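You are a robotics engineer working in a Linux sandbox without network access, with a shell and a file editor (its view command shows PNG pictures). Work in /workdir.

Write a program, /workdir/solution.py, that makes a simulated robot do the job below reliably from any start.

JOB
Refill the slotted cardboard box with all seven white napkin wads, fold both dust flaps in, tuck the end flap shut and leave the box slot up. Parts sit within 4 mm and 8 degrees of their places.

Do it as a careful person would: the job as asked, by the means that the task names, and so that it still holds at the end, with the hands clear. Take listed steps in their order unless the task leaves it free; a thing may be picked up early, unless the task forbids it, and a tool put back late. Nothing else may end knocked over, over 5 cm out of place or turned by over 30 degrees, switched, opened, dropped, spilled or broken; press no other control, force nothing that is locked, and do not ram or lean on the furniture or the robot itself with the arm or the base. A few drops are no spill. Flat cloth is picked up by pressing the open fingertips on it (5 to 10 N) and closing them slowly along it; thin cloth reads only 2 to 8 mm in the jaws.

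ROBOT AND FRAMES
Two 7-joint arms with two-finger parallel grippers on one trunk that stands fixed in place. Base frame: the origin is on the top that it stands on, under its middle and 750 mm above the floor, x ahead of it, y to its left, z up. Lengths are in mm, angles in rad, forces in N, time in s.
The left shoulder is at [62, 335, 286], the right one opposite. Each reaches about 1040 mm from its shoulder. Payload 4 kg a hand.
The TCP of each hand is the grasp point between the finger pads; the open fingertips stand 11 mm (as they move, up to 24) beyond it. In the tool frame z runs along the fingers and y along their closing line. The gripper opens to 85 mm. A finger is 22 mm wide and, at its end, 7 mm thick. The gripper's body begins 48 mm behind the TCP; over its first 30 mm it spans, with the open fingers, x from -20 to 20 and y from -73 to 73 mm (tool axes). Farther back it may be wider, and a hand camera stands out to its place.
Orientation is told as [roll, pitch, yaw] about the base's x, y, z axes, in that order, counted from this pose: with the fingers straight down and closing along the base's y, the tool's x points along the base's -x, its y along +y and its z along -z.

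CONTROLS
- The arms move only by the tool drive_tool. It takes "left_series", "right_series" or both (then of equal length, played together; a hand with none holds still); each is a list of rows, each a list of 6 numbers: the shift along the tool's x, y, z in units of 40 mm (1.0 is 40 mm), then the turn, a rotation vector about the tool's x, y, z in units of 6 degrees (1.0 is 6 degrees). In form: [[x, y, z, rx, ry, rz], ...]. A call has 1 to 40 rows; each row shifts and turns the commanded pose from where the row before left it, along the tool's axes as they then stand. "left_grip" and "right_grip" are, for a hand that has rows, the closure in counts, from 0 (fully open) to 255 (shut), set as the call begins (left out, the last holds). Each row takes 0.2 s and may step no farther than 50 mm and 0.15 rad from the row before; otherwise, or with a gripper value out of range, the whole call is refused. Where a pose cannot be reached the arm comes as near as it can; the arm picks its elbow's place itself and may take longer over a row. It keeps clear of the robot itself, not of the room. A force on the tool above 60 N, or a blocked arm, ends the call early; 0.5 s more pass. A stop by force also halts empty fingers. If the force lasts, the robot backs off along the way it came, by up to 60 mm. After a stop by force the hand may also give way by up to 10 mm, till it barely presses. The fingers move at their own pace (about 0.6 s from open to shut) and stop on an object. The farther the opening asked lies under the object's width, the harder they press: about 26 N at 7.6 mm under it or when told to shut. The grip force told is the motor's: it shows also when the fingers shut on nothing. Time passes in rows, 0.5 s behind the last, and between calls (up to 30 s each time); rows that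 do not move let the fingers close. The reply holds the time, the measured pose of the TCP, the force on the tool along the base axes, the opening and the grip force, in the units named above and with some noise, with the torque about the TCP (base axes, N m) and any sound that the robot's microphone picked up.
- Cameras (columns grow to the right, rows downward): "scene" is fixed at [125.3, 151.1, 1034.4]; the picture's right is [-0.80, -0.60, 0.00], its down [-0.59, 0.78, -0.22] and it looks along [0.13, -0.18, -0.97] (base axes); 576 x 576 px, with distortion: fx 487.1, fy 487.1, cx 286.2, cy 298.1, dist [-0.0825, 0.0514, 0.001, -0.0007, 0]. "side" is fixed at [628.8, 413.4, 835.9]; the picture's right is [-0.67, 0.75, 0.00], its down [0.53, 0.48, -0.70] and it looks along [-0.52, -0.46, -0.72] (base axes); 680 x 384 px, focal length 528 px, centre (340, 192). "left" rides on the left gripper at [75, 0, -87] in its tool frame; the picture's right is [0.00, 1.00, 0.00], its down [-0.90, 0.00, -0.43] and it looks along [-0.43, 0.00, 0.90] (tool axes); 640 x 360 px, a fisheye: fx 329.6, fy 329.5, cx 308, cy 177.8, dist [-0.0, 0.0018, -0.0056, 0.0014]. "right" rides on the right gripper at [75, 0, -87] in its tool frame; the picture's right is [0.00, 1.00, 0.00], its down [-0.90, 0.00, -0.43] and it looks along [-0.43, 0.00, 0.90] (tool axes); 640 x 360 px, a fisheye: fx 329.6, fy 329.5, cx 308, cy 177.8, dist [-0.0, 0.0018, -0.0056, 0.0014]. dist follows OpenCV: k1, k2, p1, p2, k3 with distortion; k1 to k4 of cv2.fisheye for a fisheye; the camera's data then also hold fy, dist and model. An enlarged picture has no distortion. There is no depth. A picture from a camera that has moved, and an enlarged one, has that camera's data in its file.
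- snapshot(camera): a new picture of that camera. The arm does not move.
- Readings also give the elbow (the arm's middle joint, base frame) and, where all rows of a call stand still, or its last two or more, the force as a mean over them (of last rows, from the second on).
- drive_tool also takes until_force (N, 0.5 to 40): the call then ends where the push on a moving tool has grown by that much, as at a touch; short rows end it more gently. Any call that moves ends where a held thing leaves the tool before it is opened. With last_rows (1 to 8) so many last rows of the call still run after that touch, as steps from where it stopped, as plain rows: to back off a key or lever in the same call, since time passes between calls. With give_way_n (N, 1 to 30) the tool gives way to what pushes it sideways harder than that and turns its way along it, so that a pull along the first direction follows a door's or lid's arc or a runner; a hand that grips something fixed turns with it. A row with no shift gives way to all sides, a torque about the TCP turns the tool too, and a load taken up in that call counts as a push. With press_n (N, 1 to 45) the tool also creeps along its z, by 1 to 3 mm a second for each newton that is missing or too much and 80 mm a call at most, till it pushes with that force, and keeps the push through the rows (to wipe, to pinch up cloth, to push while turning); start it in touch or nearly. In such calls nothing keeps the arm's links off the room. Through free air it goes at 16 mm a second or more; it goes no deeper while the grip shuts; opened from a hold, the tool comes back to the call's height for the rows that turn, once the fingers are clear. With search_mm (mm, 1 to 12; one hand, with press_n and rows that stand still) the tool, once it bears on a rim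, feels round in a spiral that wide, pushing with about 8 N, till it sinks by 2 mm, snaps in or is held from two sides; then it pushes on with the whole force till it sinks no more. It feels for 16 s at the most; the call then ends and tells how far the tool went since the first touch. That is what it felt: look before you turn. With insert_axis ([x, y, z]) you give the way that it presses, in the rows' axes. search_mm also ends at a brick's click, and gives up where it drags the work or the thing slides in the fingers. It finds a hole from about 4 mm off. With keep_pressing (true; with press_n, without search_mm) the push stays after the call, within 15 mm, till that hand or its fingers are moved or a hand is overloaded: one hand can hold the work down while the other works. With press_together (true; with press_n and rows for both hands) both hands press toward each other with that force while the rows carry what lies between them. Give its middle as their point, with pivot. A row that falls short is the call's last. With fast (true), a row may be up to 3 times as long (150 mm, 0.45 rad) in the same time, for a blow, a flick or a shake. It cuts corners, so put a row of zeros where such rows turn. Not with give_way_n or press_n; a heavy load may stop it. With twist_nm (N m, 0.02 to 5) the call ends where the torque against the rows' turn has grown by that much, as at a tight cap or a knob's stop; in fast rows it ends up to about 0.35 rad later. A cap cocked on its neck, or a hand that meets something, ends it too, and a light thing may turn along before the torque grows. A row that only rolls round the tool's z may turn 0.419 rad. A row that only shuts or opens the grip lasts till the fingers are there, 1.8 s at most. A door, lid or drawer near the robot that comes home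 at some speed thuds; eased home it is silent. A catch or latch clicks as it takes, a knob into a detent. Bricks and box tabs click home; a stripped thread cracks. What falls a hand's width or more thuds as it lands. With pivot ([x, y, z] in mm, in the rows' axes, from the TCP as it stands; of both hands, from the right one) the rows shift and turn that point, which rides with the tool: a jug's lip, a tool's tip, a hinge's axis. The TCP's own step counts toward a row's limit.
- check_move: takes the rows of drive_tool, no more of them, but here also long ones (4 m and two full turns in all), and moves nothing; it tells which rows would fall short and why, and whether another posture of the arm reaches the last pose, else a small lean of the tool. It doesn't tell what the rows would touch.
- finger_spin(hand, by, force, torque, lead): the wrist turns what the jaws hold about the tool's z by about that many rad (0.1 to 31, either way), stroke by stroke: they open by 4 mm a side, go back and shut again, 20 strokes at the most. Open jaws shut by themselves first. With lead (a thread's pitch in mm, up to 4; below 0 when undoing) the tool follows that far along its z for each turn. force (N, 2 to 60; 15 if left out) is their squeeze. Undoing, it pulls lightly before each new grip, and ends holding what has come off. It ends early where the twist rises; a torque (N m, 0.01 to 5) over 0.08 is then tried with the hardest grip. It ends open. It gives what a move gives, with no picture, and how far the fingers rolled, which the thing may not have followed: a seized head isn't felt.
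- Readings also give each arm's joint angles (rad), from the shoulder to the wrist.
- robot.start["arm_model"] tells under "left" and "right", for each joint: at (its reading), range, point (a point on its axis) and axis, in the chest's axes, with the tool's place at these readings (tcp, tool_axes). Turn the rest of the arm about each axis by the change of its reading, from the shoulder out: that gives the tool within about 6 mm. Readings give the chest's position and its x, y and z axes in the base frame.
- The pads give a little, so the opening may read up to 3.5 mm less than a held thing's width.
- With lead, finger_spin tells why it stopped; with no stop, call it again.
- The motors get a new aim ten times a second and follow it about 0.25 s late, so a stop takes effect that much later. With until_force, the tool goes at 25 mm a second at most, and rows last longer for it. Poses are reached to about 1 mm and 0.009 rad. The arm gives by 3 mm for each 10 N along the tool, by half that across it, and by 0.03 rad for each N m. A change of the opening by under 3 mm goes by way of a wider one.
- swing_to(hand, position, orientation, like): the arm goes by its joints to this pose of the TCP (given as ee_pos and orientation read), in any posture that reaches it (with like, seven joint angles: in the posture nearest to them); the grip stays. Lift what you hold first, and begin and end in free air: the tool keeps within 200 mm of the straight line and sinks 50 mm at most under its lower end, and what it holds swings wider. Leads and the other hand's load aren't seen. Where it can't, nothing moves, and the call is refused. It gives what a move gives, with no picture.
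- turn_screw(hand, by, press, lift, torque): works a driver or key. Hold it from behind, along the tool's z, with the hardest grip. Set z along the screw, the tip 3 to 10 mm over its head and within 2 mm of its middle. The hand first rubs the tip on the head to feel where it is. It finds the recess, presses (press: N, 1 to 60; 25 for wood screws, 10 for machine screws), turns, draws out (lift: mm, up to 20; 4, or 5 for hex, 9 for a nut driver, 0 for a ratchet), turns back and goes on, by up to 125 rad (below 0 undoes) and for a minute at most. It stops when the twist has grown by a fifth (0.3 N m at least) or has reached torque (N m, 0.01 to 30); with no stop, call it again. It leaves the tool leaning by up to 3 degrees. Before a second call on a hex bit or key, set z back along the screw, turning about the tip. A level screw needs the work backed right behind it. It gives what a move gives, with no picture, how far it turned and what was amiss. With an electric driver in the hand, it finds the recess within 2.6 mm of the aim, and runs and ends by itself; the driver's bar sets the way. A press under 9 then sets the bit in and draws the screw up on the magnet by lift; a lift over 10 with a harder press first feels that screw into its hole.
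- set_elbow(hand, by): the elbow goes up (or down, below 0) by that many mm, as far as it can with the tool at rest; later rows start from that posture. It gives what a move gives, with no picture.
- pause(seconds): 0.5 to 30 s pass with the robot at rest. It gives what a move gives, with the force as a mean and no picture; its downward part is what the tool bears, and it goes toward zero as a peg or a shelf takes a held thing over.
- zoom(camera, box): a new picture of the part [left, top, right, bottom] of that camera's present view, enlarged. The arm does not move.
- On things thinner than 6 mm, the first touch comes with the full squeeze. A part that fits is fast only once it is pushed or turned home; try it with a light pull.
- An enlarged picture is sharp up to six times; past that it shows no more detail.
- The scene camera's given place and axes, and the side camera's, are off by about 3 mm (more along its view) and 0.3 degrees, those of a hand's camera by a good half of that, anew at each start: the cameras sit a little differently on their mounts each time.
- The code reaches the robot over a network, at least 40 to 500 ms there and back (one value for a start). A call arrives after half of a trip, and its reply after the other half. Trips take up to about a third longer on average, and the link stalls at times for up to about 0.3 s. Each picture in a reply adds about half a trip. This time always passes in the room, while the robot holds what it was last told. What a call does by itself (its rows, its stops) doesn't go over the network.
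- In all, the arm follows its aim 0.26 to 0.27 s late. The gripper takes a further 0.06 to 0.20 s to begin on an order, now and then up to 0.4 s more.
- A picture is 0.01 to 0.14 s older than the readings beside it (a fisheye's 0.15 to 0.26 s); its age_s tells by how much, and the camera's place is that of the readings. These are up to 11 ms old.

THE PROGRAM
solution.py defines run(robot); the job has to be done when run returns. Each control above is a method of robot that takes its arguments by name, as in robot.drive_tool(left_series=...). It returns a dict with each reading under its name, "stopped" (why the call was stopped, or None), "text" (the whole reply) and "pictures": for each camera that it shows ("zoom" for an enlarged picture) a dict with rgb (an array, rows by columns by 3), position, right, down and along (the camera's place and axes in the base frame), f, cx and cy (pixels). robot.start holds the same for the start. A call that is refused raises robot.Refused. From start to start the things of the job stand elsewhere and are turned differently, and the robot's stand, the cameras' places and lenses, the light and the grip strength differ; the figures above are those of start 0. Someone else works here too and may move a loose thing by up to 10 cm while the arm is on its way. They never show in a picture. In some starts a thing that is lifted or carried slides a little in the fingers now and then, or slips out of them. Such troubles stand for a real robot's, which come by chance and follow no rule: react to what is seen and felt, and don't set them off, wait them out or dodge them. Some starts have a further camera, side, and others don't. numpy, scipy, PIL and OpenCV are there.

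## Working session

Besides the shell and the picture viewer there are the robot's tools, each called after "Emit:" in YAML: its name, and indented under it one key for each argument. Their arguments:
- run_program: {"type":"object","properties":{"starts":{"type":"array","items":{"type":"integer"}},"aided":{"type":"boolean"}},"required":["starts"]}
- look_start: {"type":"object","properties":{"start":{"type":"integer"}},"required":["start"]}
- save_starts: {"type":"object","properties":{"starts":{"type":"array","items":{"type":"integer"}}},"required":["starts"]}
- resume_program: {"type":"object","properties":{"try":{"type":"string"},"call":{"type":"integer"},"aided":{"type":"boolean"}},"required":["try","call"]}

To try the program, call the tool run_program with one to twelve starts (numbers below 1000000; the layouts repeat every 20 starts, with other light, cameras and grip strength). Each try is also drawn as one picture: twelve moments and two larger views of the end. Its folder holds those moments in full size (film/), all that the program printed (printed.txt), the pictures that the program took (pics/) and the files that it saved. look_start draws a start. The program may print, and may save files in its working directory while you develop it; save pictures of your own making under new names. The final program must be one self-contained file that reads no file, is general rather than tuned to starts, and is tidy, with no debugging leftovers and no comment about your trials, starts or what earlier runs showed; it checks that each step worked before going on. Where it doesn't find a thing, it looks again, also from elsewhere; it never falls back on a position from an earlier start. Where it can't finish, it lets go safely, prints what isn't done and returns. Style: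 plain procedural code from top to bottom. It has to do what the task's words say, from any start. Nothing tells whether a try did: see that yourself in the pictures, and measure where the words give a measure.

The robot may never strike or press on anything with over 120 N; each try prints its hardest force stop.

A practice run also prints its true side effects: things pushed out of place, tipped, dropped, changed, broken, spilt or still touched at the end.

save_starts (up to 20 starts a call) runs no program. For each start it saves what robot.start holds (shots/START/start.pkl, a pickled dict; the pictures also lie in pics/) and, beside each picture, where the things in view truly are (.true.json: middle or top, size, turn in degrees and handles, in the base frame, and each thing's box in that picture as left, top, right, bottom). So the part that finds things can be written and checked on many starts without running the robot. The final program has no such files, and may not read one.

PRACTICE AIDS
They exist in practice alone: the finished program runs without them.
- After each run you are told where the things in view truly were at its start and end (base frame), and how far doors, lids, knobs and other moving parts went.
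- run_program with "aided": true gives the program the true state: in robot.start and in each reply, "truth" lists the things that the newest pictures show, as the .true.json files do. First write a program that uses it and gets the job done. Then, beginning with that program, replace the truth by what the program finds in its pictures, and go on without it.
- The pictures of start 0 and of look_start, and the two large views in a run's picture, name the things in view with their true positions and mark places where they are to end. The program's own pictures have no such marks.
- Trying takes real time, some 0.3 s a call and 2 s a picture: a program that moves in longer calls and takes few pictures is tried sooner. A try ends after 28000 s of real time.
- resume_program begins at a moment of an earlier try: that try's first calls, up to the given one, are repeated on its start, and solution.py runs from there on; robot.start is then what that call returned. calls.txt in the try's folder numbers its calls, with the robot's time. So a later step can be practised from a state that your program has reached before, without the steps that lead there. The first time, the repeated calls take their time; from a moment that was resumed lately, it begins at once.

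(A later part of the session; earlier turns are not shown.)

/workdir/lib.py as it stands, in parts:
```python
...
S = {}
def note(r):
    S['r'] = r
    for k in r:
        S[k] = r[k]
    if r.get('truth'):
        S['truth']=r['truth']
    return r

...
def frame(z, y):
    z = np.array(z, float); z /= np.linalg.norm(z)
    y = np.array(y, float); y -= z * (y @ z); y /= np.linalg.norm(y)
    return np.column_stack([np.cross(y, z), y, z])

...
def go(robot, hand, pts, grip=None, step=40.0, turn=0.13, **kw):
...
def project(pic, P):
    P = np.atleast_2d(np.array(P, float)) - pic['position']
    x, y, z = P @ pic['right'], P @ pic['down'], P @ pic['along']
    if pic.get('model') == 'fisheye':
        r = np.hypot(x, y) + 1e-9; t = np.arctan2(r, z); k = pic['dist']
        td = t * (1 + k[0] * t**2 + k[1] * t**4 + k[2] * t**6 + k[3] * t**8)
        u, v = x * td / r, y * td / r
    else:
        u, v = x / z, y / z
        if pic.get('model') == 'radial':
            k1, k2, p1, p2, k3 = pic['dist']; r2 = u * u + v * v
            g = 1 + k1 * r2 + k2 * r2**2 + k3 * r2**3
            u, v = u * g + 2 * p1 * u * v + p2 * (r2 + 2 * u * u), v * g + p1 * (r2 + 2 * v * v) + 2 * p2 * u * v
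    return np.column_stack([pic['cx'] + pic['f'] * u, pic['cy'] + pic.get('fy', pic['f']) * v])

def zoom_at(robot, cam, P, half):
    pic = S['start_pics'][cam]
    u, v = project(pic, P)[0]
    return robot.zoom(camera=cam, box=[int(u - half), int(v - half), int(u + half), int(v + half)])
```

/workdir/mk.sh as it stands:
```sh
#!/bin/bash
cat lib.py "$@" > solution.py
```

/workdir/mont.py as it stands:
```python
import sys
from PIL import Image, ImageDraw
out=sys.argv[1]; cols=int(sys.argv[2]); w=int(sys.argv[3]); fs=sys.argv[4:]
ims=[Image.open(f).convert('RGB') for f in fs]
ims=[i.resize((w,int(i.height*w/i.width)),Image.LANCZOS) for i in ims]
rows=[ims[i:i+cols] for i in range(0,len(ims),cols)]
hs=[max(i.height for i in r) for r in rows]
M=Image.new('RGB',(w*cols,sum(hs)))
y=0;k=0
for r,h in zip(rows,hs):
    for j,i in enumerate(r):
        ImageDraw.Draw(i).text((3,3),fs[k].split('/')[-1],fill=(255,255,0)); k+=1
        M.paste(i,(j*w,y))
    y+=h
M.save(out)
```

View /workdir/v/a.png

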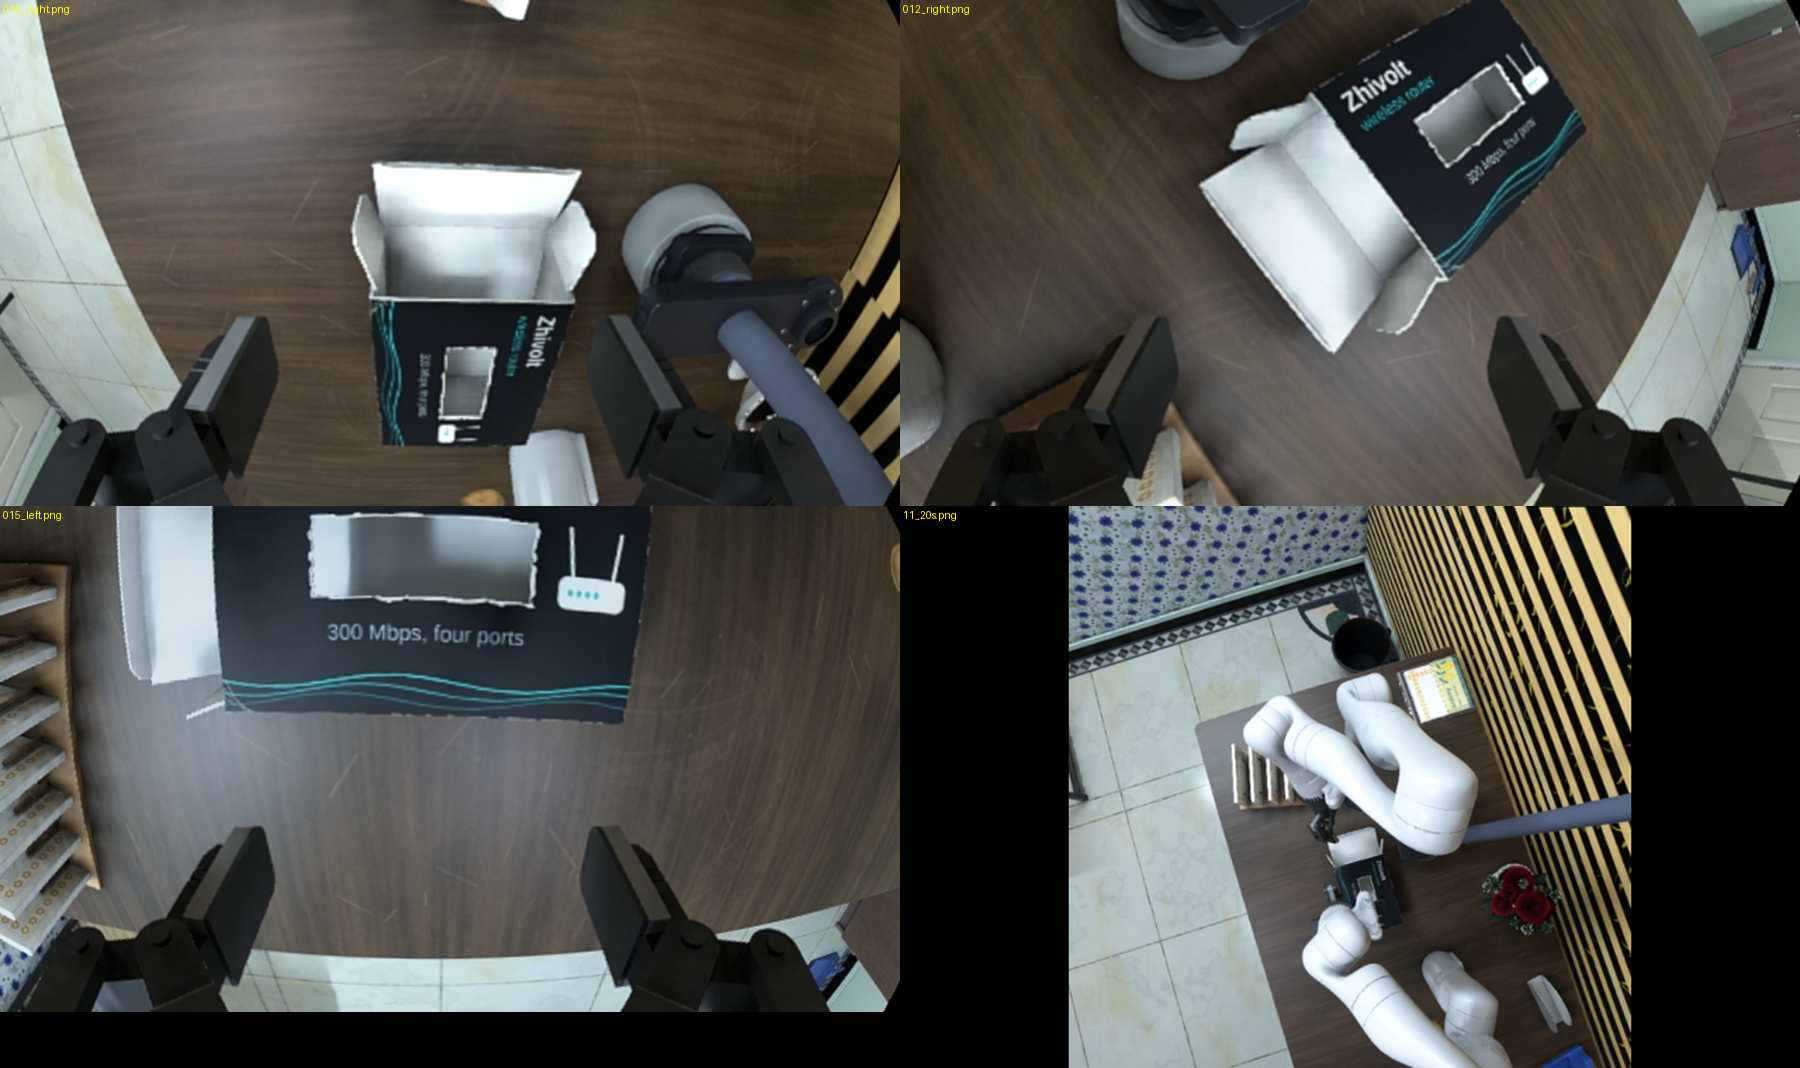

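View /workdir/runs/002_start1/film.png

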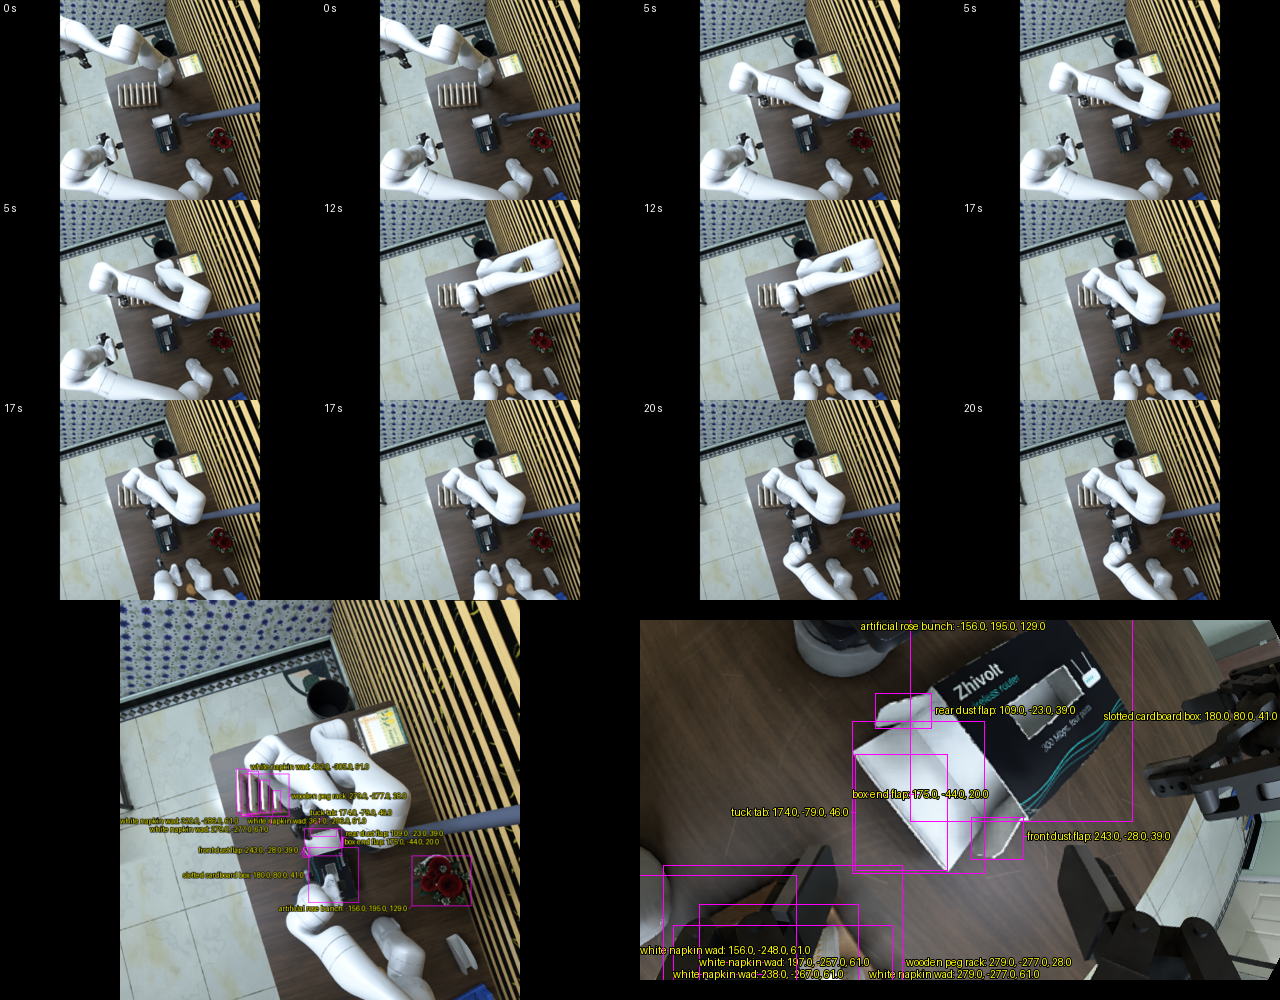

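```bash
cd /workdir; cat > tools.py <<'E'
import json, numpy as np, cv2, pickle
from PIL import Image
from lib import *
def loadpic(path):
    d=json.load(open(path.replace('.png','.json')))
    for k in ('position','right','down','along','dist'):
        if k in d: d[k]=np.array(d[k],float)
    d['rgb']=np.array(Image.open(path).convert('RGB'))
    return d
def rays(pic,uv):
    uv=np.atleast_2d(np.array(uv,float))
    K=np.array([[pic['f'],0,pic['cx']],[0,pic.get('fy',pic['f']),pic['cy']],[0,0,1]])
    if pic.get('model')=='fisheye': n=cv2.fisheye.undistortPoints(uv[:,None],K,np.array(pic['dist']))[:,0]
    elif pic.get('model')=='radial': n=cv2.undistortPoints(uv[:,None],K,np.array(pic['dist']))[:,0]
    else: n=(uv-[pic['cx'],pic['cy']])/pic['f']
    return n[:,:1]*pic['right']+n[:,1:]*pic['down']+pic['along']
def onz(pic,uv,z):
    d=rays(pic,uv); return pic['position']+d*((z-pic['position'][2])/d[:,2])[:,None]
def ortho(pic,o,ex,ey,w,h,s):
    u,v=np.meshgrid(np.arange(-w/2,w/2,1/s),np.arange(-h/2,h/2,1/s))
    P=np.array(o)+u[...,None]*np.array(ex)+v[...,None]*np.array(ey)
    m=project(pic,P.reshape(-1,3)).reshape(*u.shape,2).astype('f4')
    return cv2.remap(pic['rgb'],m[...,0],m[...,1],cv2.INTER_CUBIC)
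def grid(im,w,h,s,step=10):
    im=im.copy(); o=im.copy()
    for a in range(-int(w/2)//step*step,int(w/2)+1,step):
        x=int((a+w/2)*s); cv2.line(o,(x,0),(x,im.shape[0]),(255,0,0) if a%50==0 else (255,255,0),1)
    for a in range(-int(h/2)//step*step,int(h/2)+1,step):
        y=int((a+h/2)*s); cv2.line(o,(0,y),(im.shape[1],y),(255,0,0) if a%50==0 else (255,255,0),1)
    im=cv2.addWeighted(im,.7,o,.3,0)
    for a in range(-int(w/2)//step*step,int(w/2)+1,step*2): cv2.putText(im,str(a),(int((a+w/2)*s)+1,10),0,.35,(0,255,0))
    for a in range(-int(h/2)//step*step,int(h/2)+1,step*2): cv2.putText(im,str(a),(0,int((a+h/2)*s)-2),0,.35,(0,255,0))
    return im
E
python3 -c "
from tools import *
a=np.radians(87.8); L=np.array([np.cos(a),np.sin(a),0]); W=np.array([np.sin(a),-np.cos(a),0])
p=loadpic('runs/002_start1/pics/001_zoom.png')
A=grid(ortho(p,[180,80,82],L,W,300,180,4),300,180,4)
p=loadpic('runs/002_start1/pics/003_zoom.png')
n=np.array([np.cos(np.radians(111))*-1,0,0])
# rear flap plane
d=-L*np.sin(np.radians(111))+W*np.cos(np.radians(111))
B=grid(ortho(p,[115,-6,41],d,[0,0,-1],150,100,4),150,100,4)
p=loadpic('runs/002_start1/pics/002_zoom.png')
d=-L*np.sin(np.radians(61.4))+np.array([0,0,1])*np.cos(np.radians(61.4))
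C=grid(ortho(p,np.array([177,-9,2])+d*50,W,-d,150,100,4),150,100,4)
Image.fromarray(np.vstack([A,np.hstack([B,C])])).save('v/a.png')
"
```

```text
(no output)
```

View /workdir/v/a.png

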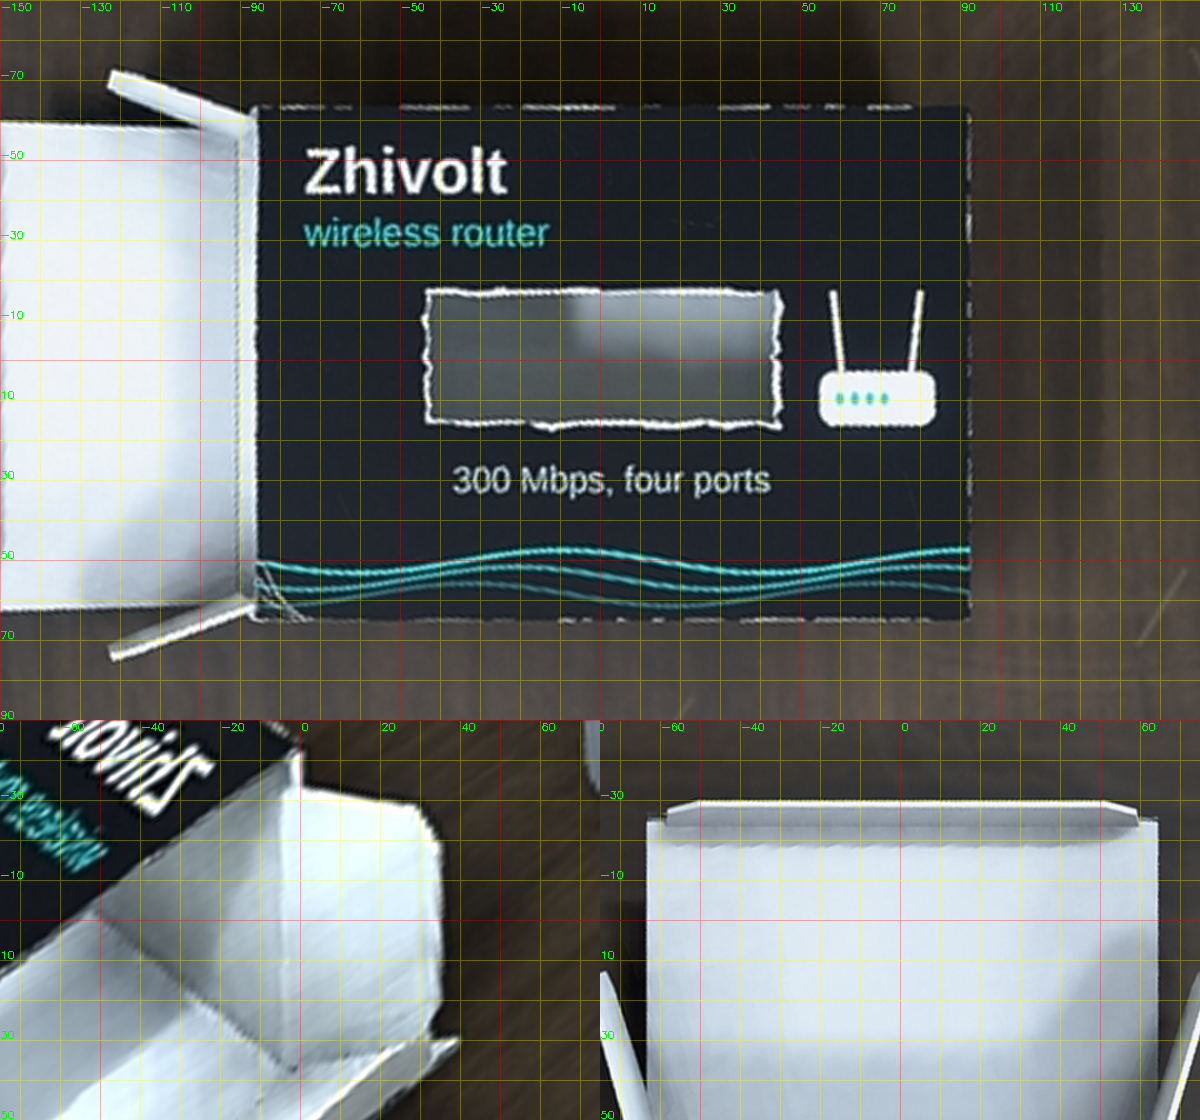

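```bash
cd /workdir; cat >> lib.py <<'E'

def truth(robot, cams=('scene','side','left','right'), names=None, quiet=False):
    out = {}
    for c in cams:
        try: r = robot.snapshot(camera=c)
        except robot.Refused: continue
        for t in r.get('truth', []):
            if 'wad' in t['name']: out[('wad', tuple(t['centre']))] = t
            else: out[t['name']] = t
    if not quiet:
        b = out.get('slotted cardboard box')
        print('   TRUTH', b and (b['centre'], b['yaw'], b['tilt']), {k[:5]: v['now'] for k, v in out.items() if 'now' in v})
    return out

def still(robot, hand, grip, n=4):
    r = note(robot.drive_tool(**{hand + '_series': [[0] * 6] * n, hand + '_grip': int(grip)}))
    print(hand, 'grip', grip, 'gap', S[hand + '_finger_gap'], S[hand + '_grasp_force'], 'F', S[hand + '_ft_force'], r['stopped'] or '')
    return r
def counts(gap):
    return int(np.clip(round(255 * (1 - gap / 85.0)), 0, 255))
E
cat > e2.py <<'E'

def run(robot):
    note(robot.start); S['start_pics'] = robot.start['pictures']
    a=np.radians(87.8); L=np.array([np.cos(a),np.sin(a),0]); W=np.array([np.sin(a),-np.cos(a),0]); Z=np.array([0,0,1.])
    C=np.array([180,80,0.])
    B=lambda l,w,z: C+L*l+W*w+Z*z
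    RL=frame(-Z,L)
    go(robot,'left',[([400,150,300],RL),(B(65,0,150),RL)],grip=counts(70))
    go(robot,'left',[(B(65,0,82),RL)],step=10)
    still(robot,'left',255,6)
    truth(robot,('left','side'))
    RR=frame(-Z,L)
    go(robot,'right',[([400,-200,250],RR),(B(-115,95,150),RR)],grip=255)
    truth(robot,('right','side'))
    print(S['text'])
    go(robot,'right',[(B(-118,95,72),RR)],step=15)
    for l,w in [(-118,75),(-116,60),(-108,45),(-101,40),(-98,40)]:
        go(robot,'right',[(B(l,w,72),RR)],step=4)
        truth(robot,('side',))
    go(robot,'right',[(B(-110,40,110),RR)],step=10)
    truth(robot,('side',))
    robot.pause(seconds=5)
    truth(robot,('side',))
    zoom_at(robot,'side',[180,-20,40],50)
    go(robot,'right',[(B(-118,-90,120),RR)],step=20)
    go(robot,'right',[(B(-118,-90,72),RR)],step=10)
    for l,w in [(-116,-60),(-108,-45),(-101,-40),(-98,-40)]:
        go(robot,'right',[(B(l,w,72),RR)],step=4)
        truth(robot,('side',))
    go(robot,'right',[(B(-110,-40,110),RR)],step=10)
    truth(robot,('side','right'))
    zoom_at(robot,'side',[180,-20,40],50)
    go(robot,'right',[(B(-180,0,110),RR),(B(-180,0,35),RR)],step=20)
    for l,z in [(-160,35),(-140,45),(-125,55),(-112,60),(-105,60)]:
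        go(robot,'right',[(B(l,0,z),RR)],step=4)
        truth(robot,('side',))
    zoom_at(robot,'side',[180,-20,40],50)
    go(robot,'right',[(B(-170,0,60),RR),(B(-170,0,150),RR)],step=10)
    truth(robot,('side','right'))
    zoom_at(robot,'side',[180,-20,40],50)
E
./mk.sh e2.py
```

```text
(no output)
```

Emit:
run_program:
  starts: [1]
  aided: true

```text
start 1: the program ran to its end; ended at 58 s after 54 calls; force stops 0; side effects: napkin box is still touched; picture: runs/003_start1/film.png
truly, at the start (base frame, mm): slotted cardboard box middle [180.0, 80.0, 41.0], turned 88.0 degrees; white napkin wad middle [402.0, -305.0, 61.0], turned 77.0 degrees; white napkin wad middle [361.0, -296.0, 61.0], turned 77.0 degrees; white napkin wad middle [320.0, -286.0, 61.0], turned 77.0 degrees; white napkin wad middle [279.0, -277.0, 61.0], turned 77.0 degrees; white napkin wad middle [238.0, -267.0, 61.0], turned 77.0 degrees; white napkin wad middle [197.0, -257.0, 61.0], turned 77.0 degrees; white napkin wad middle [156.0, -248.0, 61.0], turned 77.0 degrees; front dust flap middle [243.0, -28.0, 39.0], turned to 111.0 degrees (shut 0.0, open 120.0); wooden peg rack middle [279.0, -277.0, 28.0], turned 77.0 degrees; tuck tab middle [174.0, -79.0, 46.0], turned to 45.0 degrees (shut 0.0, open 80.0)
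truly, at the end (base frame, mm): slotted cardboard box middle [181.0, 79.0, 41.0], turned 88.0 degrees; white napkin wad middle [402.0, -305.0, 61.0], turned 77.0 degrees; white napkin wad middle [361.0, -296.0, 61.0], turned 77.0 degrees; white napkin wad middle [320.0, -286.0, 61.0], turned 77.0 degrees; white napkin wad middle [279.0, -277.0, 61.0], turned 77.0 degrees; white napkin wad middle [238.0, -267.0, 61.0], turned 77.0 degrees; white napkin wad middle [197.0, -257.0, 61.0], turned 77.0 degrees; white napkin wad middle [156.0, -248.0, 61.0], turned 77.0 degrees; tuck tab middle [174.0, -88.0, 29.0], turned to 46.9 degrees (shut 0.0, open 80.0); box end flap middle [176.0, -49.0, 12.0], turned to 74.9 degrees (shut 0.0, open 90.0); front dust flap middle [226.0, -25.0, 40.0], turned to 51.1 degrees (shut 0.0, open 120.0); rear dust flap middle [118.0, -25.0, 40.0], turned to 81.3 degrees (shut 0.0, open 120.0); wooden peg rack middle [279.0, -277.0, 28.0], turned 77.0 degrees; artificial rose bunch middle [-156.0, 195.0, 129.0], turned 90.0 degrees; flower pot middle [-178.0, 172.0, 40.0], turned 102.0 degrees
truly, parts that move: front dust flap turns from 0 (shut) to 120 (open) degrees: 111 at the start, 50.8 to 111 on the way, 51.1 at the end; tuck tab turns from 0 (shut) to 80 (open) degrees: 45 at the start, 45 to 47 on the way, 46.9 at the end; rear dust flap turns from 0 (shut) to 120 (open) degrees: 111.1 at the start, 81.3 to 111.1 on the way, 81.3 at the end; box end flap turns from 0 (shut) to 90 (open) degrees: 61.4 at the start, 61.4 to 83.7 on the way, 74.9 at the end
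35.0 [241.4 -38.4  73.1] err [125.8  -4.8   1.1] rpy [ 0.    -0.003 -0.038] F [0.2, -0.3, 0.2] gap 0.1 19.7 
   TRUTH ([181.0, 79.0, 41.0], 88.0, 0) {'front': 69.3, 'box e': 74.9, 'tuck ': 45.1, 'rear ': 82.2}
right t=36.4 [241.4 -38.4  73.1] err [110.5 -12.2   1.1] rpy [ 0.    -0.003 -0.038] F [0.0, -0.1, 0.3] gap 0.1 20.5 
   TRUTH ([181.0, 79.0, 41.0], 88.0, 0) {'front': 69.3, 'box e': 74.9, 'tuck ': 45.1, 'rear ': 82.2}
right t=37.7 [241.4 -38.4  73.1] err [105.2 -19.    1.1] rpy [ 0.    -0.003 -0.038] F [-0.6, 0.0, -0.7] gap 0.1 19.9 
   TRUTH ([181.0, 79.0, 41.0], 88.0, 0) {'front': 69.3, 'box e': 74.9, 'tuck ': 45.1, 'rear ': 82.2}
right t=39.1 [241.4 -38.3  73.1] err [105.1 -21.9   1.1] rpy [ 0.    -0.003 -0.038] F [-0.2, 0.0, -0.1] gap 0.1 19.9 
   TRUTH ([181.0, 79.0, 41.0], 88.0, 0) {'front': 69.2, 'box e': 74.9, 'tuck ': 45.1, 'rear ': 82.1}
right t=40.5 [241.4 -38.4  73.1] err [105.6 -10.  -36.9] rpy [ 0.    -0.003 -0.038] F [0.2, 0.3, -0.9] gap 0.1 20.0 
   TRUTH ([181.0, 79.0, 41.0], 88.0, 0) {'front': 69.2, 'box e': 74.9, 'tuck ': 45.1, 'rear ': 82.0}
right t=42.6 [241.4 -38.4  73.1] err [68.3 61.5 38.1] rpy [ 0.    -0.003 -0.038] F [-0.8, 0.0, 0.5] gap 0.1 19.5 
right t=47.7 [172.9 -79.7  34.2] err [-1.   0.2 -0.8] rpy [ 0.002  0.005 -0.038] F [-0.4, 0.4, 0.2] gap 0.1 20.0 
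   TRUTH ([181.0, 79.0, 41.0], 88.0, 0) {'tuck ': 45.3, 'box e': 83.7, 'front': 50.9, 'rear ': 81.8}
right t=49.9 [175.  -67.9  40.7] err [ 0.4 -8.  -4.3] rpy [ 0.003  0.005 -0.038] F [0.6, 0.4, 0.1] gap 0.1 20.2 
   TRUTH ([181.0, 79.0, 41.0], 88.0, 0) {'tuck ': 45.3, 'box e': 76.9, 'front': 50.9, 'rear ': 81.6}
right t=51.3 [174.9 -68.1  40.7] err [ -0.3 -23.2 -14.3] rpy [ 0.002  0.005 -0.04 ] F [0.3, 0.2, -0.1] gap 0.1 20.6 
   TRUTH ([181.0, 79.0, 41.0], 88.0, 0) {'tuck ': 45.3, 'box e': 76.9, 'front': 50.9, 'rear ': 81.6}
right t=52.7 [174.9 -68.1  40.7] err [ -0.8 -36.2 -19.3] rpy [ 0.002  0.005 -0.04 ] F [0.0, -0.7, 0.2] gap 0.1 20.2 
   TRUTH ([181.0, 79.0, 41.0], 88.0, 0) {'tuck ': 45.3, 'box e': 76.9, 'front': 51.0, 'rear ': 81.5}
right t=54.0 [174.9 -68.1  40.7] err [ -1.1 -43.2 -19.3] rpy [ 0.002  0.005 -0.04 ] F [-0.1, 0.7, 0.3] gap 0.1 20.3 
   TRUTH ([181.0, 79.0, 41.0], 88.0, 0) {'tuck ': 45.3, 'box e': 76.9, 'front': 51.0, 'rear ': 81.4}
right t=56.6 [173.8 -90.7  70.5] err [  0.3  -0.8 -79.5] rpy [ 0.    -0.004 -0.04 ] F [-0.4, -0.5, 0.6] gap 0.1 20.1 
   TRUTH ([181.0, 79.0, 41.0], 88.0, 0) {'tuck ': 47.0, 'box e': 74.9, 'front': 51.1, 'rear ': 81.3}
```

```bash
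cd /workdir; d=$(ls -d runs/* | tail -1); echo $d; grep -v '^left_\|^right_\|^chest' $d/printed.txt;  python3 mont.py v/a.png 2 700 $d/pics/*zoom*.png
```

```text
runs/003_start1
left t=3.1 [184.3 145.6 148.4] err [ 1.8  0.6 -1.6] rpy [ 0.    -0.004 -0.038] F [-0.1, 0.1, 0.3] gap 70.4 0.0 
left t=5.3 [179.4 143.6  83.2] err [-3.1 -1.4  1.2] rpy [-0.002 -0.001 -0.037] F [-0.3, 0.6, 0.3] gap 70.4 0.1 
left grip 255 gap 47.7 26.7 F [-0.1, -0.1, 0.0] 
   TRUTH ([181.0, 79.0, 41.0], 88.0, 0) {'rear ': 110.6, 'front': 110.6, 'box e': 62.0, 'tuck ': 45.0}
right t=12.3 [273.7 -42.4 151.3] err [ 3.2 -3.8  1.3] rpy [-0.004 -0.004 -0.035] F [-0.4, 0.1, -0.8] gap 0.1 20.1 
   TRUTH ([181.0, 79.0, 41.0], 88.0, 0) {'front': 110.4, 'tuck ': 45.0, 'box e': 62.2, 'rear ': 110.4}
time_s: 12.3
right hand out of reach, approached as far as the arm can: row 15 (row 15: the arm would meet the robot's body; short by 9.0 mm and 0.0 rad)
right joints allow a turn about the tool's z of: [0.349, -6.283]
right t=15.1 [271.1 -43.8  73.9] err [ 0.7 -2.2  1.9] rpy [ 0.002  0.005 -0.04 ] F [-0.2, -0.1, 0.3] gap 0.1 20.3 
right t=17.7 [250.2 -40.   73.7] err [-0.2  0.8  1.7] rpy [ 0.    -0.003 -0.038] F [-0.2, 0.4, 0.4] gap 0.1 20.3 
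   TRUTH ([181.0, 79.0, 41.0], 88.0, 0) {'front': 85.1, 'box e': 75.0, 'tuck ': 45.0, 'rear ': 82.9}
right t=19.6 [241.3 -38.3  73.1] err [ 5.8 -0.1  1.1] rpy [ 0.    -0.003 -0.038] F [0.3, -0.5, -1.2] gap 0.1 20.5 
   TRUTH ([181.0, 79.0, 41.0], 88.0, 0) {'front': 69.7, 'box e': 74.9, 'tuck ': 45.0, 'rear ': 82.8}
right t=21.0 [241.4 -38.3  73.1] err [20.6 -8.7  1.1] rpy [ 0.    -0.003 -0.038] F [0.4, 0.8, 0.2] gap 0.1 20.2 
   TRUTH ([181.0, 79.0, 41.0], 88.0, 0) {'front': 69.7, 'box e': 74.9, 'tuck ': 45.0, 'rear ': 82.8}
right t=22.3 [241.4 -38.4  73.1] err [ 25.3 -15.9   1.1] rpy [ 0.    -0.003 -0.038] F [0.6, -0.1, 0.3] gap 0.1 20.4 
   TRUTH ([181.0, 79.0, 41.0], 88.0, 0) {'front': 69.6, 'box e': 74.9, 'tuck ': 45.0, 'rear ': 82.7}
right t=23.7 [241.4 -38.4  73.1] err [ 25.2 -18.9   1.1] rpy [ 0.    -0.003 -0.038] F [-0.4, 0.9, -1.4] gap 0.1 20.0 
   TRUTH ([181.0, 79.0, 41.0], 88.0, 0) {'front': 69.6, 'box e': 74.9, 'tuck ': 45.0, 'rear ': 82.7}
right t=25.1 [241.4 -38.3  73.1] err [ 25.7  -6.8 -36.9] rpy [ 0.    -0.003 -0.038] F [0.8, -0.3, -0.2] gap 0.1 20.3 
   TRUTH ([181.0, 79.0, 41.0], 88.0, 0) {'front': 69.6, 'box e': 74.9, 'tuck ': 45.0, 'rear ': 82.6}
   TRUTH ([181.0, 79.0, 41.0], 88.0, 0) {'front': 69.4, 'box e': 74.9, 'tuck ': 45.1, 'rear ': 82.4}
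right t=33.0 [241.4 -38.4  73.1] err [155.9  -3.9 -46.9] rpy [ 0.    -0.003 -0.038] F [0.5, 0.3, 0.1] gap 0.1 20.2 
right t=34.0 [241.4 -38.4  73.1] err [155.9  -3.9   1.1] rpy [ 0.    -0.003 -0.038] F [0.8, -0.6, -0.3] gap 0.1 20.5 
right t=35.0 [241.4 -38.4  73.1] err [125.8  -4.8   1.1] rpy [ 0.    -0.003 -0.038] F [0.2, -0.3, 0.2] gap 0.1 19.7 
   TRUTH ([181.0, 79.0, 41.0], 88.0, 0) {'front': 69.3, 'box e': 74.9, 'tuck ': 45.1, 'rear ': 82.2}
right t=36.4 [241.4 -38.4  73.1] err [110.5 -12.2   1.1] rpy [ 0.    -0.003 -0.038] F [0.0, -0.1, 0.3] gap 0.1 20.5 
   TRUTH ([181.0, 79.0, 41.0], 88.0, 0) {'front': 69.3, 'box e': 74.9, 'tuck ': 45.1, 'rear ': 82.2}
right t=37.7 [241.4 -38.4  73.1] err [105.2 -19.    1.1] rpy [ 0.    -0.003 -0.038] F [-0.6, 0.0, -0.7] gap 0.1 19.9 
   TRUTH ([181.0, 79.0, 41.0], 88.0, 0) {'front': 69.3, 'box e': 74.9, 'tuck ': 45.1, 'rear ': 82.2}
right t=39.1 [241.4 -38.3  73.1] err [105.1 -21.9   1.1] rpy [ 0.    -0.003 -0.038] F [-0.2, 0.0, -0.1] gap 0.1 19.9 
   TRUTH ([181.0, 79.0, 41.0], 88.0, 0) {'front': 69.2, 'box e': 74.9, 'tuck ': 45.1, 'rear ': 82.1}
right t=40.5 [241.4 -38.4  73.1] err [105.6 -10.  -36.9] rpy [ 0.    -0.003 -0.038] F [0.2, 0.3, -0.9] gap 0.1 20.0 
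   TRUTH ([181.0, 79.0, 41.0], 88.0, 0) {'front': 69.2, 'box e': 74.9, 'tuck ': 45.1, 'rear ': 82.0}
right t=42.6 [241.4 -38.4  73.1] err [68.3 61.5 38.1] rpy [ 0.    -0.003 -0.038] F [-0.8, 0.0, 0.5] gap 0.1 19.5 
right t=47.7 [172.9 -79.7  34.2] err [-1.   0.2 -0.8] rpy [ 0.002  0.005 -0.038] F [-0.4, 0.4, 0.2] gap 0.1 20.0 
   TRUTH ([181.0, 79.0, 41.0], 88.0, 0) {'tuck ': 45.3, 'box e': 83.7, 'front': 50.9, 'rear ': 81.8}
right t=49.9 [175.  -67.9  40.7] err [ 0.4 -8.  -4.3] rpy [ 0.003  0.005 -0.038] F [0.6, 0.4, 0.1] gap 0.1 20.2 
   TRUTH ([181.0, 79.0, 41.0], 88.0, 0) {'tuck ': 45.3, 'box e': 76.9, 'front': 50.9, 'rear ': 81.6}
right t=51.3 [174.9 -68.1  40.7] err [ -0.3 -23.2 -14.3] rpy [ 0.002  0.005 -0.04 ] F [0.3, 0.2, -0.1] gap 0.1 20.6 
   TRUTH ([181.0, 79.0, 41.0], 88.0, 0) {'tuck ': 45.3, 'box e': 76.9, 'front': 50.9, 'rear ': 81.6}
right t=52.7 [174.9 -68.1  40.7] err [ -0.8 -36.2 -19.3] rpy [ 0.002  0.005 -0.04 ] F [0.0, -0.7, 0.2] gap 0.1 20.2 
   TRUTH ([181.0, 79.0, 41.0], 88.0, 0) {'tuck ': 45.3, 'box e': 76.9, 'front': 51.0, 'rear ': 81.5}
right t=54.0 [174.9 -68.1  40.7] err [ -1.1 -43.2 -19.3] rpy [ 0.002  0.005 -0.04 ] F [-0.1, 0.7, 0.3] gap 0.1 20.3 
   TRUTH ([181.0, 79.0, 41.0], 88.0, 0) {'tuck ': 45.3, 'box e': 76.9, 'front': 51.0, 'rear ': 81.4}
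right t=56.6 [173.8 -90.7  70.5] err [  0.3  -0.8 -79.5] rpy [ 0.    -0.004 -0.04 ] F [-0.4, -0.5, 0.6] gap 0.1 20.1 
   TRUTH ([181.0, 79.0, 41.0], 88.0, 0) {'tuck ': 47.0, 'box e': 74.9, 'front': 51.1, 'rear ': 81.3}
```

View /workdir/v/a.png

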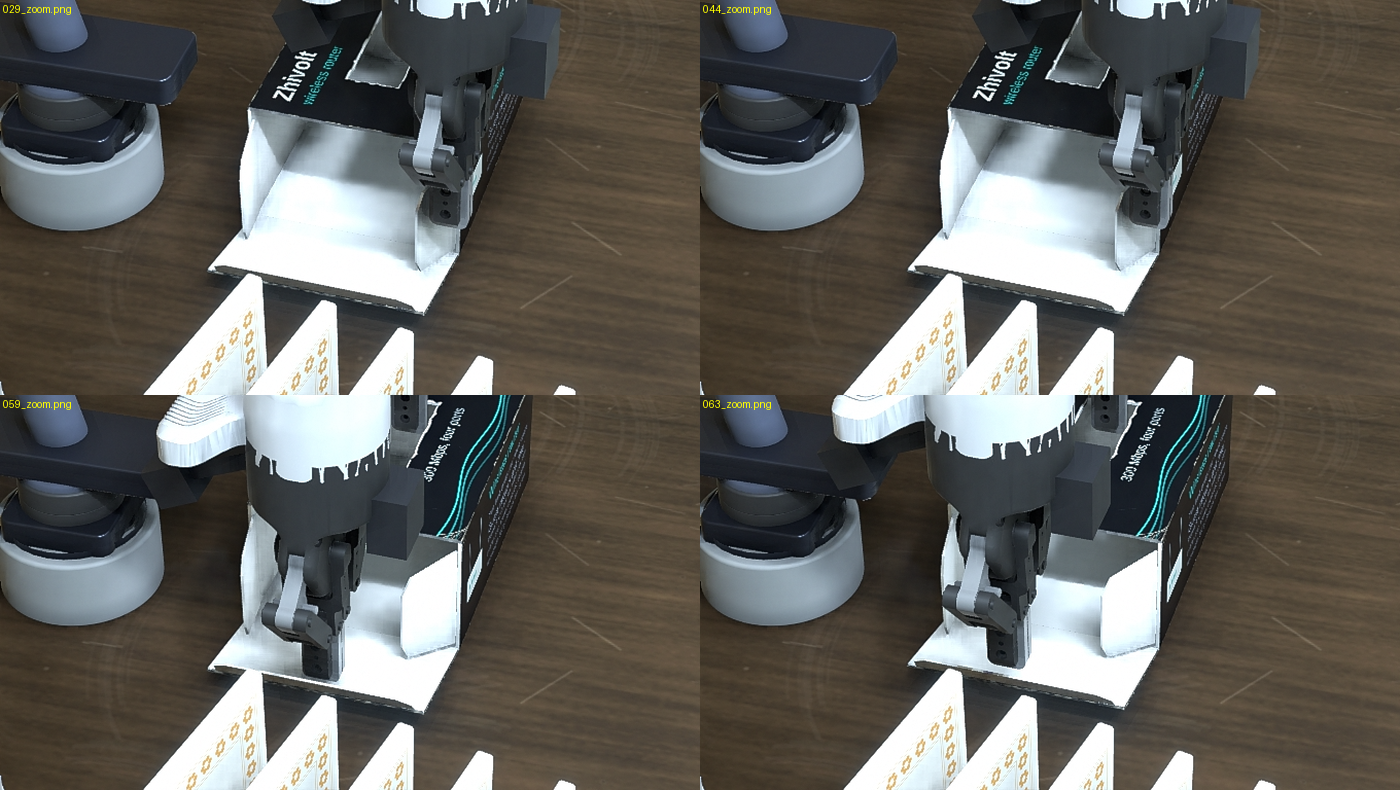

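```bash
cd /workdir; cat > kin.py <<'E'
import numpy as np, pickle, json
from scipy.spatial.transform import Rotation as Rot
from lib import frame
D=pickle.load(open('shots/0/start.pkl','rb')); AM=D['arm_model']; CH=np.array(D['chest position'])
def rod(a,t):
    K=np.array([[0,-a[2],a[1]],[a[2],0,-a[0]],[-a[1],a[0],0]]); return np.eye(3)+np.sin(t)*K+(1-np.cos(t))*K@K
M={h:dict(at=np.array(m['at']),rng=np.array(m['range']),pt=np.array(m['point'])+CH,ax=np.array([np.array(a)/np.linalg.norm(a) for a in m['axis']]),tcp=np.array(m['tcp'])+CH,R=np.array(m['tool_axes']).T) for h,m in AM.items()}
def fk(h,q):
    m=M[h]; R=np.eye(3); t=np.zeros(3); P=[];A=[]
    for i in range(7):
        p=R@m['pt'][i]+t; a=R@m['ax'][i]; P.append(p);A.append(a)
        Q=rod(a,q[i]-m['at'][i]); R=Q@R; t=Q@(t-p)+p
    return R@m['tcp']+t,R@m['R'],np.array(P),np.array(A)
def ik(h,p,R,q0,it=60):
    q=np.array(q0,float); m=M[h]
    for _ in range(it):
        pp,RR,P,A=fk(h,q)
        e=np.r_[p-pp,300*Rot.from_matrix(R@RR.T).as_rotvec()]
        if np.linalg.norm(e)<.5: return q
        J=np.vstack([np.cross(A,pp-P).T,300*A.T])
        dq=J.T@np.linalg.solve(J@J.T+400*np.eye(6),e)
        q=np.clip(q+dq*min(1,.5/np.abs(dq).max()),m['rng'][:,0],m['rng'][:,1])
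    return None
def family(h,p,R,n=72):
    """approximate swivel family: list of (swivel, elbow, q4, q6, q2)"""
    sh=M[h]['pt'][1].copy(); sh[:2]=M[h]['pt'][0][:2]
    w=p-309.5*R[:,2]; d=np.linalg.norm(w-sh); a,b=420.8,314.3
    if d>a+b-2 or d<abs(a-b): return w,d,[]
    q4=np.pi-np.arccos((a*a+b*b-d*d)/(2*a*b)); u=(w-sh)/d
    c=(a*a-b*b+d*d)/(2*d); r=np.sqrt(a*a-c*c)
    up=np.array([0,0,1.])-u*u[2]; up/=np.linalg.norm(up); sd=np.cross(u,up); out=[]
    for s in np.linspace(-np.pi,np.pi,n,endpoint=False):
        e=sh+u*c+r*(np.cos(s)*up+np.sin(s)*sd)
        q6=np.arccos(np.clip((w-e)@R[:,2]/b,-1,1)); q2=np.arccos((e-sh)[2]/a)
        out.append((s,e,q4,q6,q2))
    return w,d,out
def feasible(h,p,R):
    w,d,f=family(h,p,R)
    ok=[x for x in f if x[2]<2.5 and x[3]<2.0 and x[4]<2.1 and x[1][2]>200 and x[1][0]>-150 and np.hypot(*x[1][:2])>130]
    return w,d,ok
def wads(s):
    th={}
    for c in ['scene','side']:
        for x in json.load(open(f'shots/{s}/pics/000_{c}.true.json'))['things']:
            if 'wad' in x['name']: th[tuple(x['centre'])]=x
    return sorted(th.values(),key=lambda x:x['centre'][0])
if __name__=='__main__':
    Z=np.array([0,0,1.])
    for h in ['right','left']:
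      for phi in [-45,-30,-15,0,15,30,45,60]:
        line=''
        for s in range(20):
            c=0
            for wd in wads(s):
                a=np.radians(wd['yaw']); e=np.array([np.cos(a),np.sin(a),0])*(1 if phi>=0 else -1) # near end direction
                p=np.array(wd['centre'])+e*57+Z*35; f=np.radians(abs(phi))
                R=frame(-e*np.sin(f)-Z*np.cos(f),np.cross(e,Z))
                c+= len(feasible(h,p,R)[2])>2 and len(feasible(h,p+Z*70,R)[2])>2
            line+=str(c)+' '
        print(h,phi,line)
E
python3 kin.py
```

```text
right -45 3 4 3 4 4 5 6 6 3 3 3 3 7 3 7 3 3 3 3 4 
right -30 3 3 3 4 3 4 5 5 3 3 3 3 7 3 6 2 3 2 2 3 
right -15 3 3 3 4 3 4 4 5 3 3 3 3 6 3 5 2 3 3 3 3 
right 0 7 5 5 7 6 5 5 7 6 6 5 7 5 7 5 6 6 7 7 6 
right 15 7 7 7 7 7 7 7 7 7 7 7 7 5 7 6 7 7 7 7 7 
right 30 7 7 7 7 7 7 7 7 7 7 7 7 6 7 7 7 7 7 7 7 
right 45 7 7 7 7 7 7 7 7 7 7 7 7 7 7 7 7 7 7 7 7 
right 60 7 7 7 7 7 7 7 7 7 7 7 7 7 7 7 7 7 7 7 7 
left -45 0 0 0 0 0 0 0 0 0 0 0 0 0 0 0 0 0 0 0 0 
left -30 0 0 0 0 0 0 0 0 0 0 0 0 0 0 0 0 0 0 0 0 
left -15 7 0 4 4 4 0 0 3 3 2 2 6 0 6 0 2 3 4 5 1 
left 0 7 7 7 7 7 7 7 7 7 6 7 7 7 7 7 7 7 7 7 6 
left 15 7 7 7 7 7 7 7 7 7 7 7 7 7 7 7 7 7 7 7 7 
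left 30 7 7 7 7 7 7 7 7 7 7 7 7 7 7 7 7 7 7 7 7 
left 45 5 7 7 7 7 7 7 7 7 7 7 6 7 6 7 7 7 7 7 7 
left 60 3 7 6 6 5 7 7 6 7 7 7 4 7 4 7 7 7 7 6 7 
```

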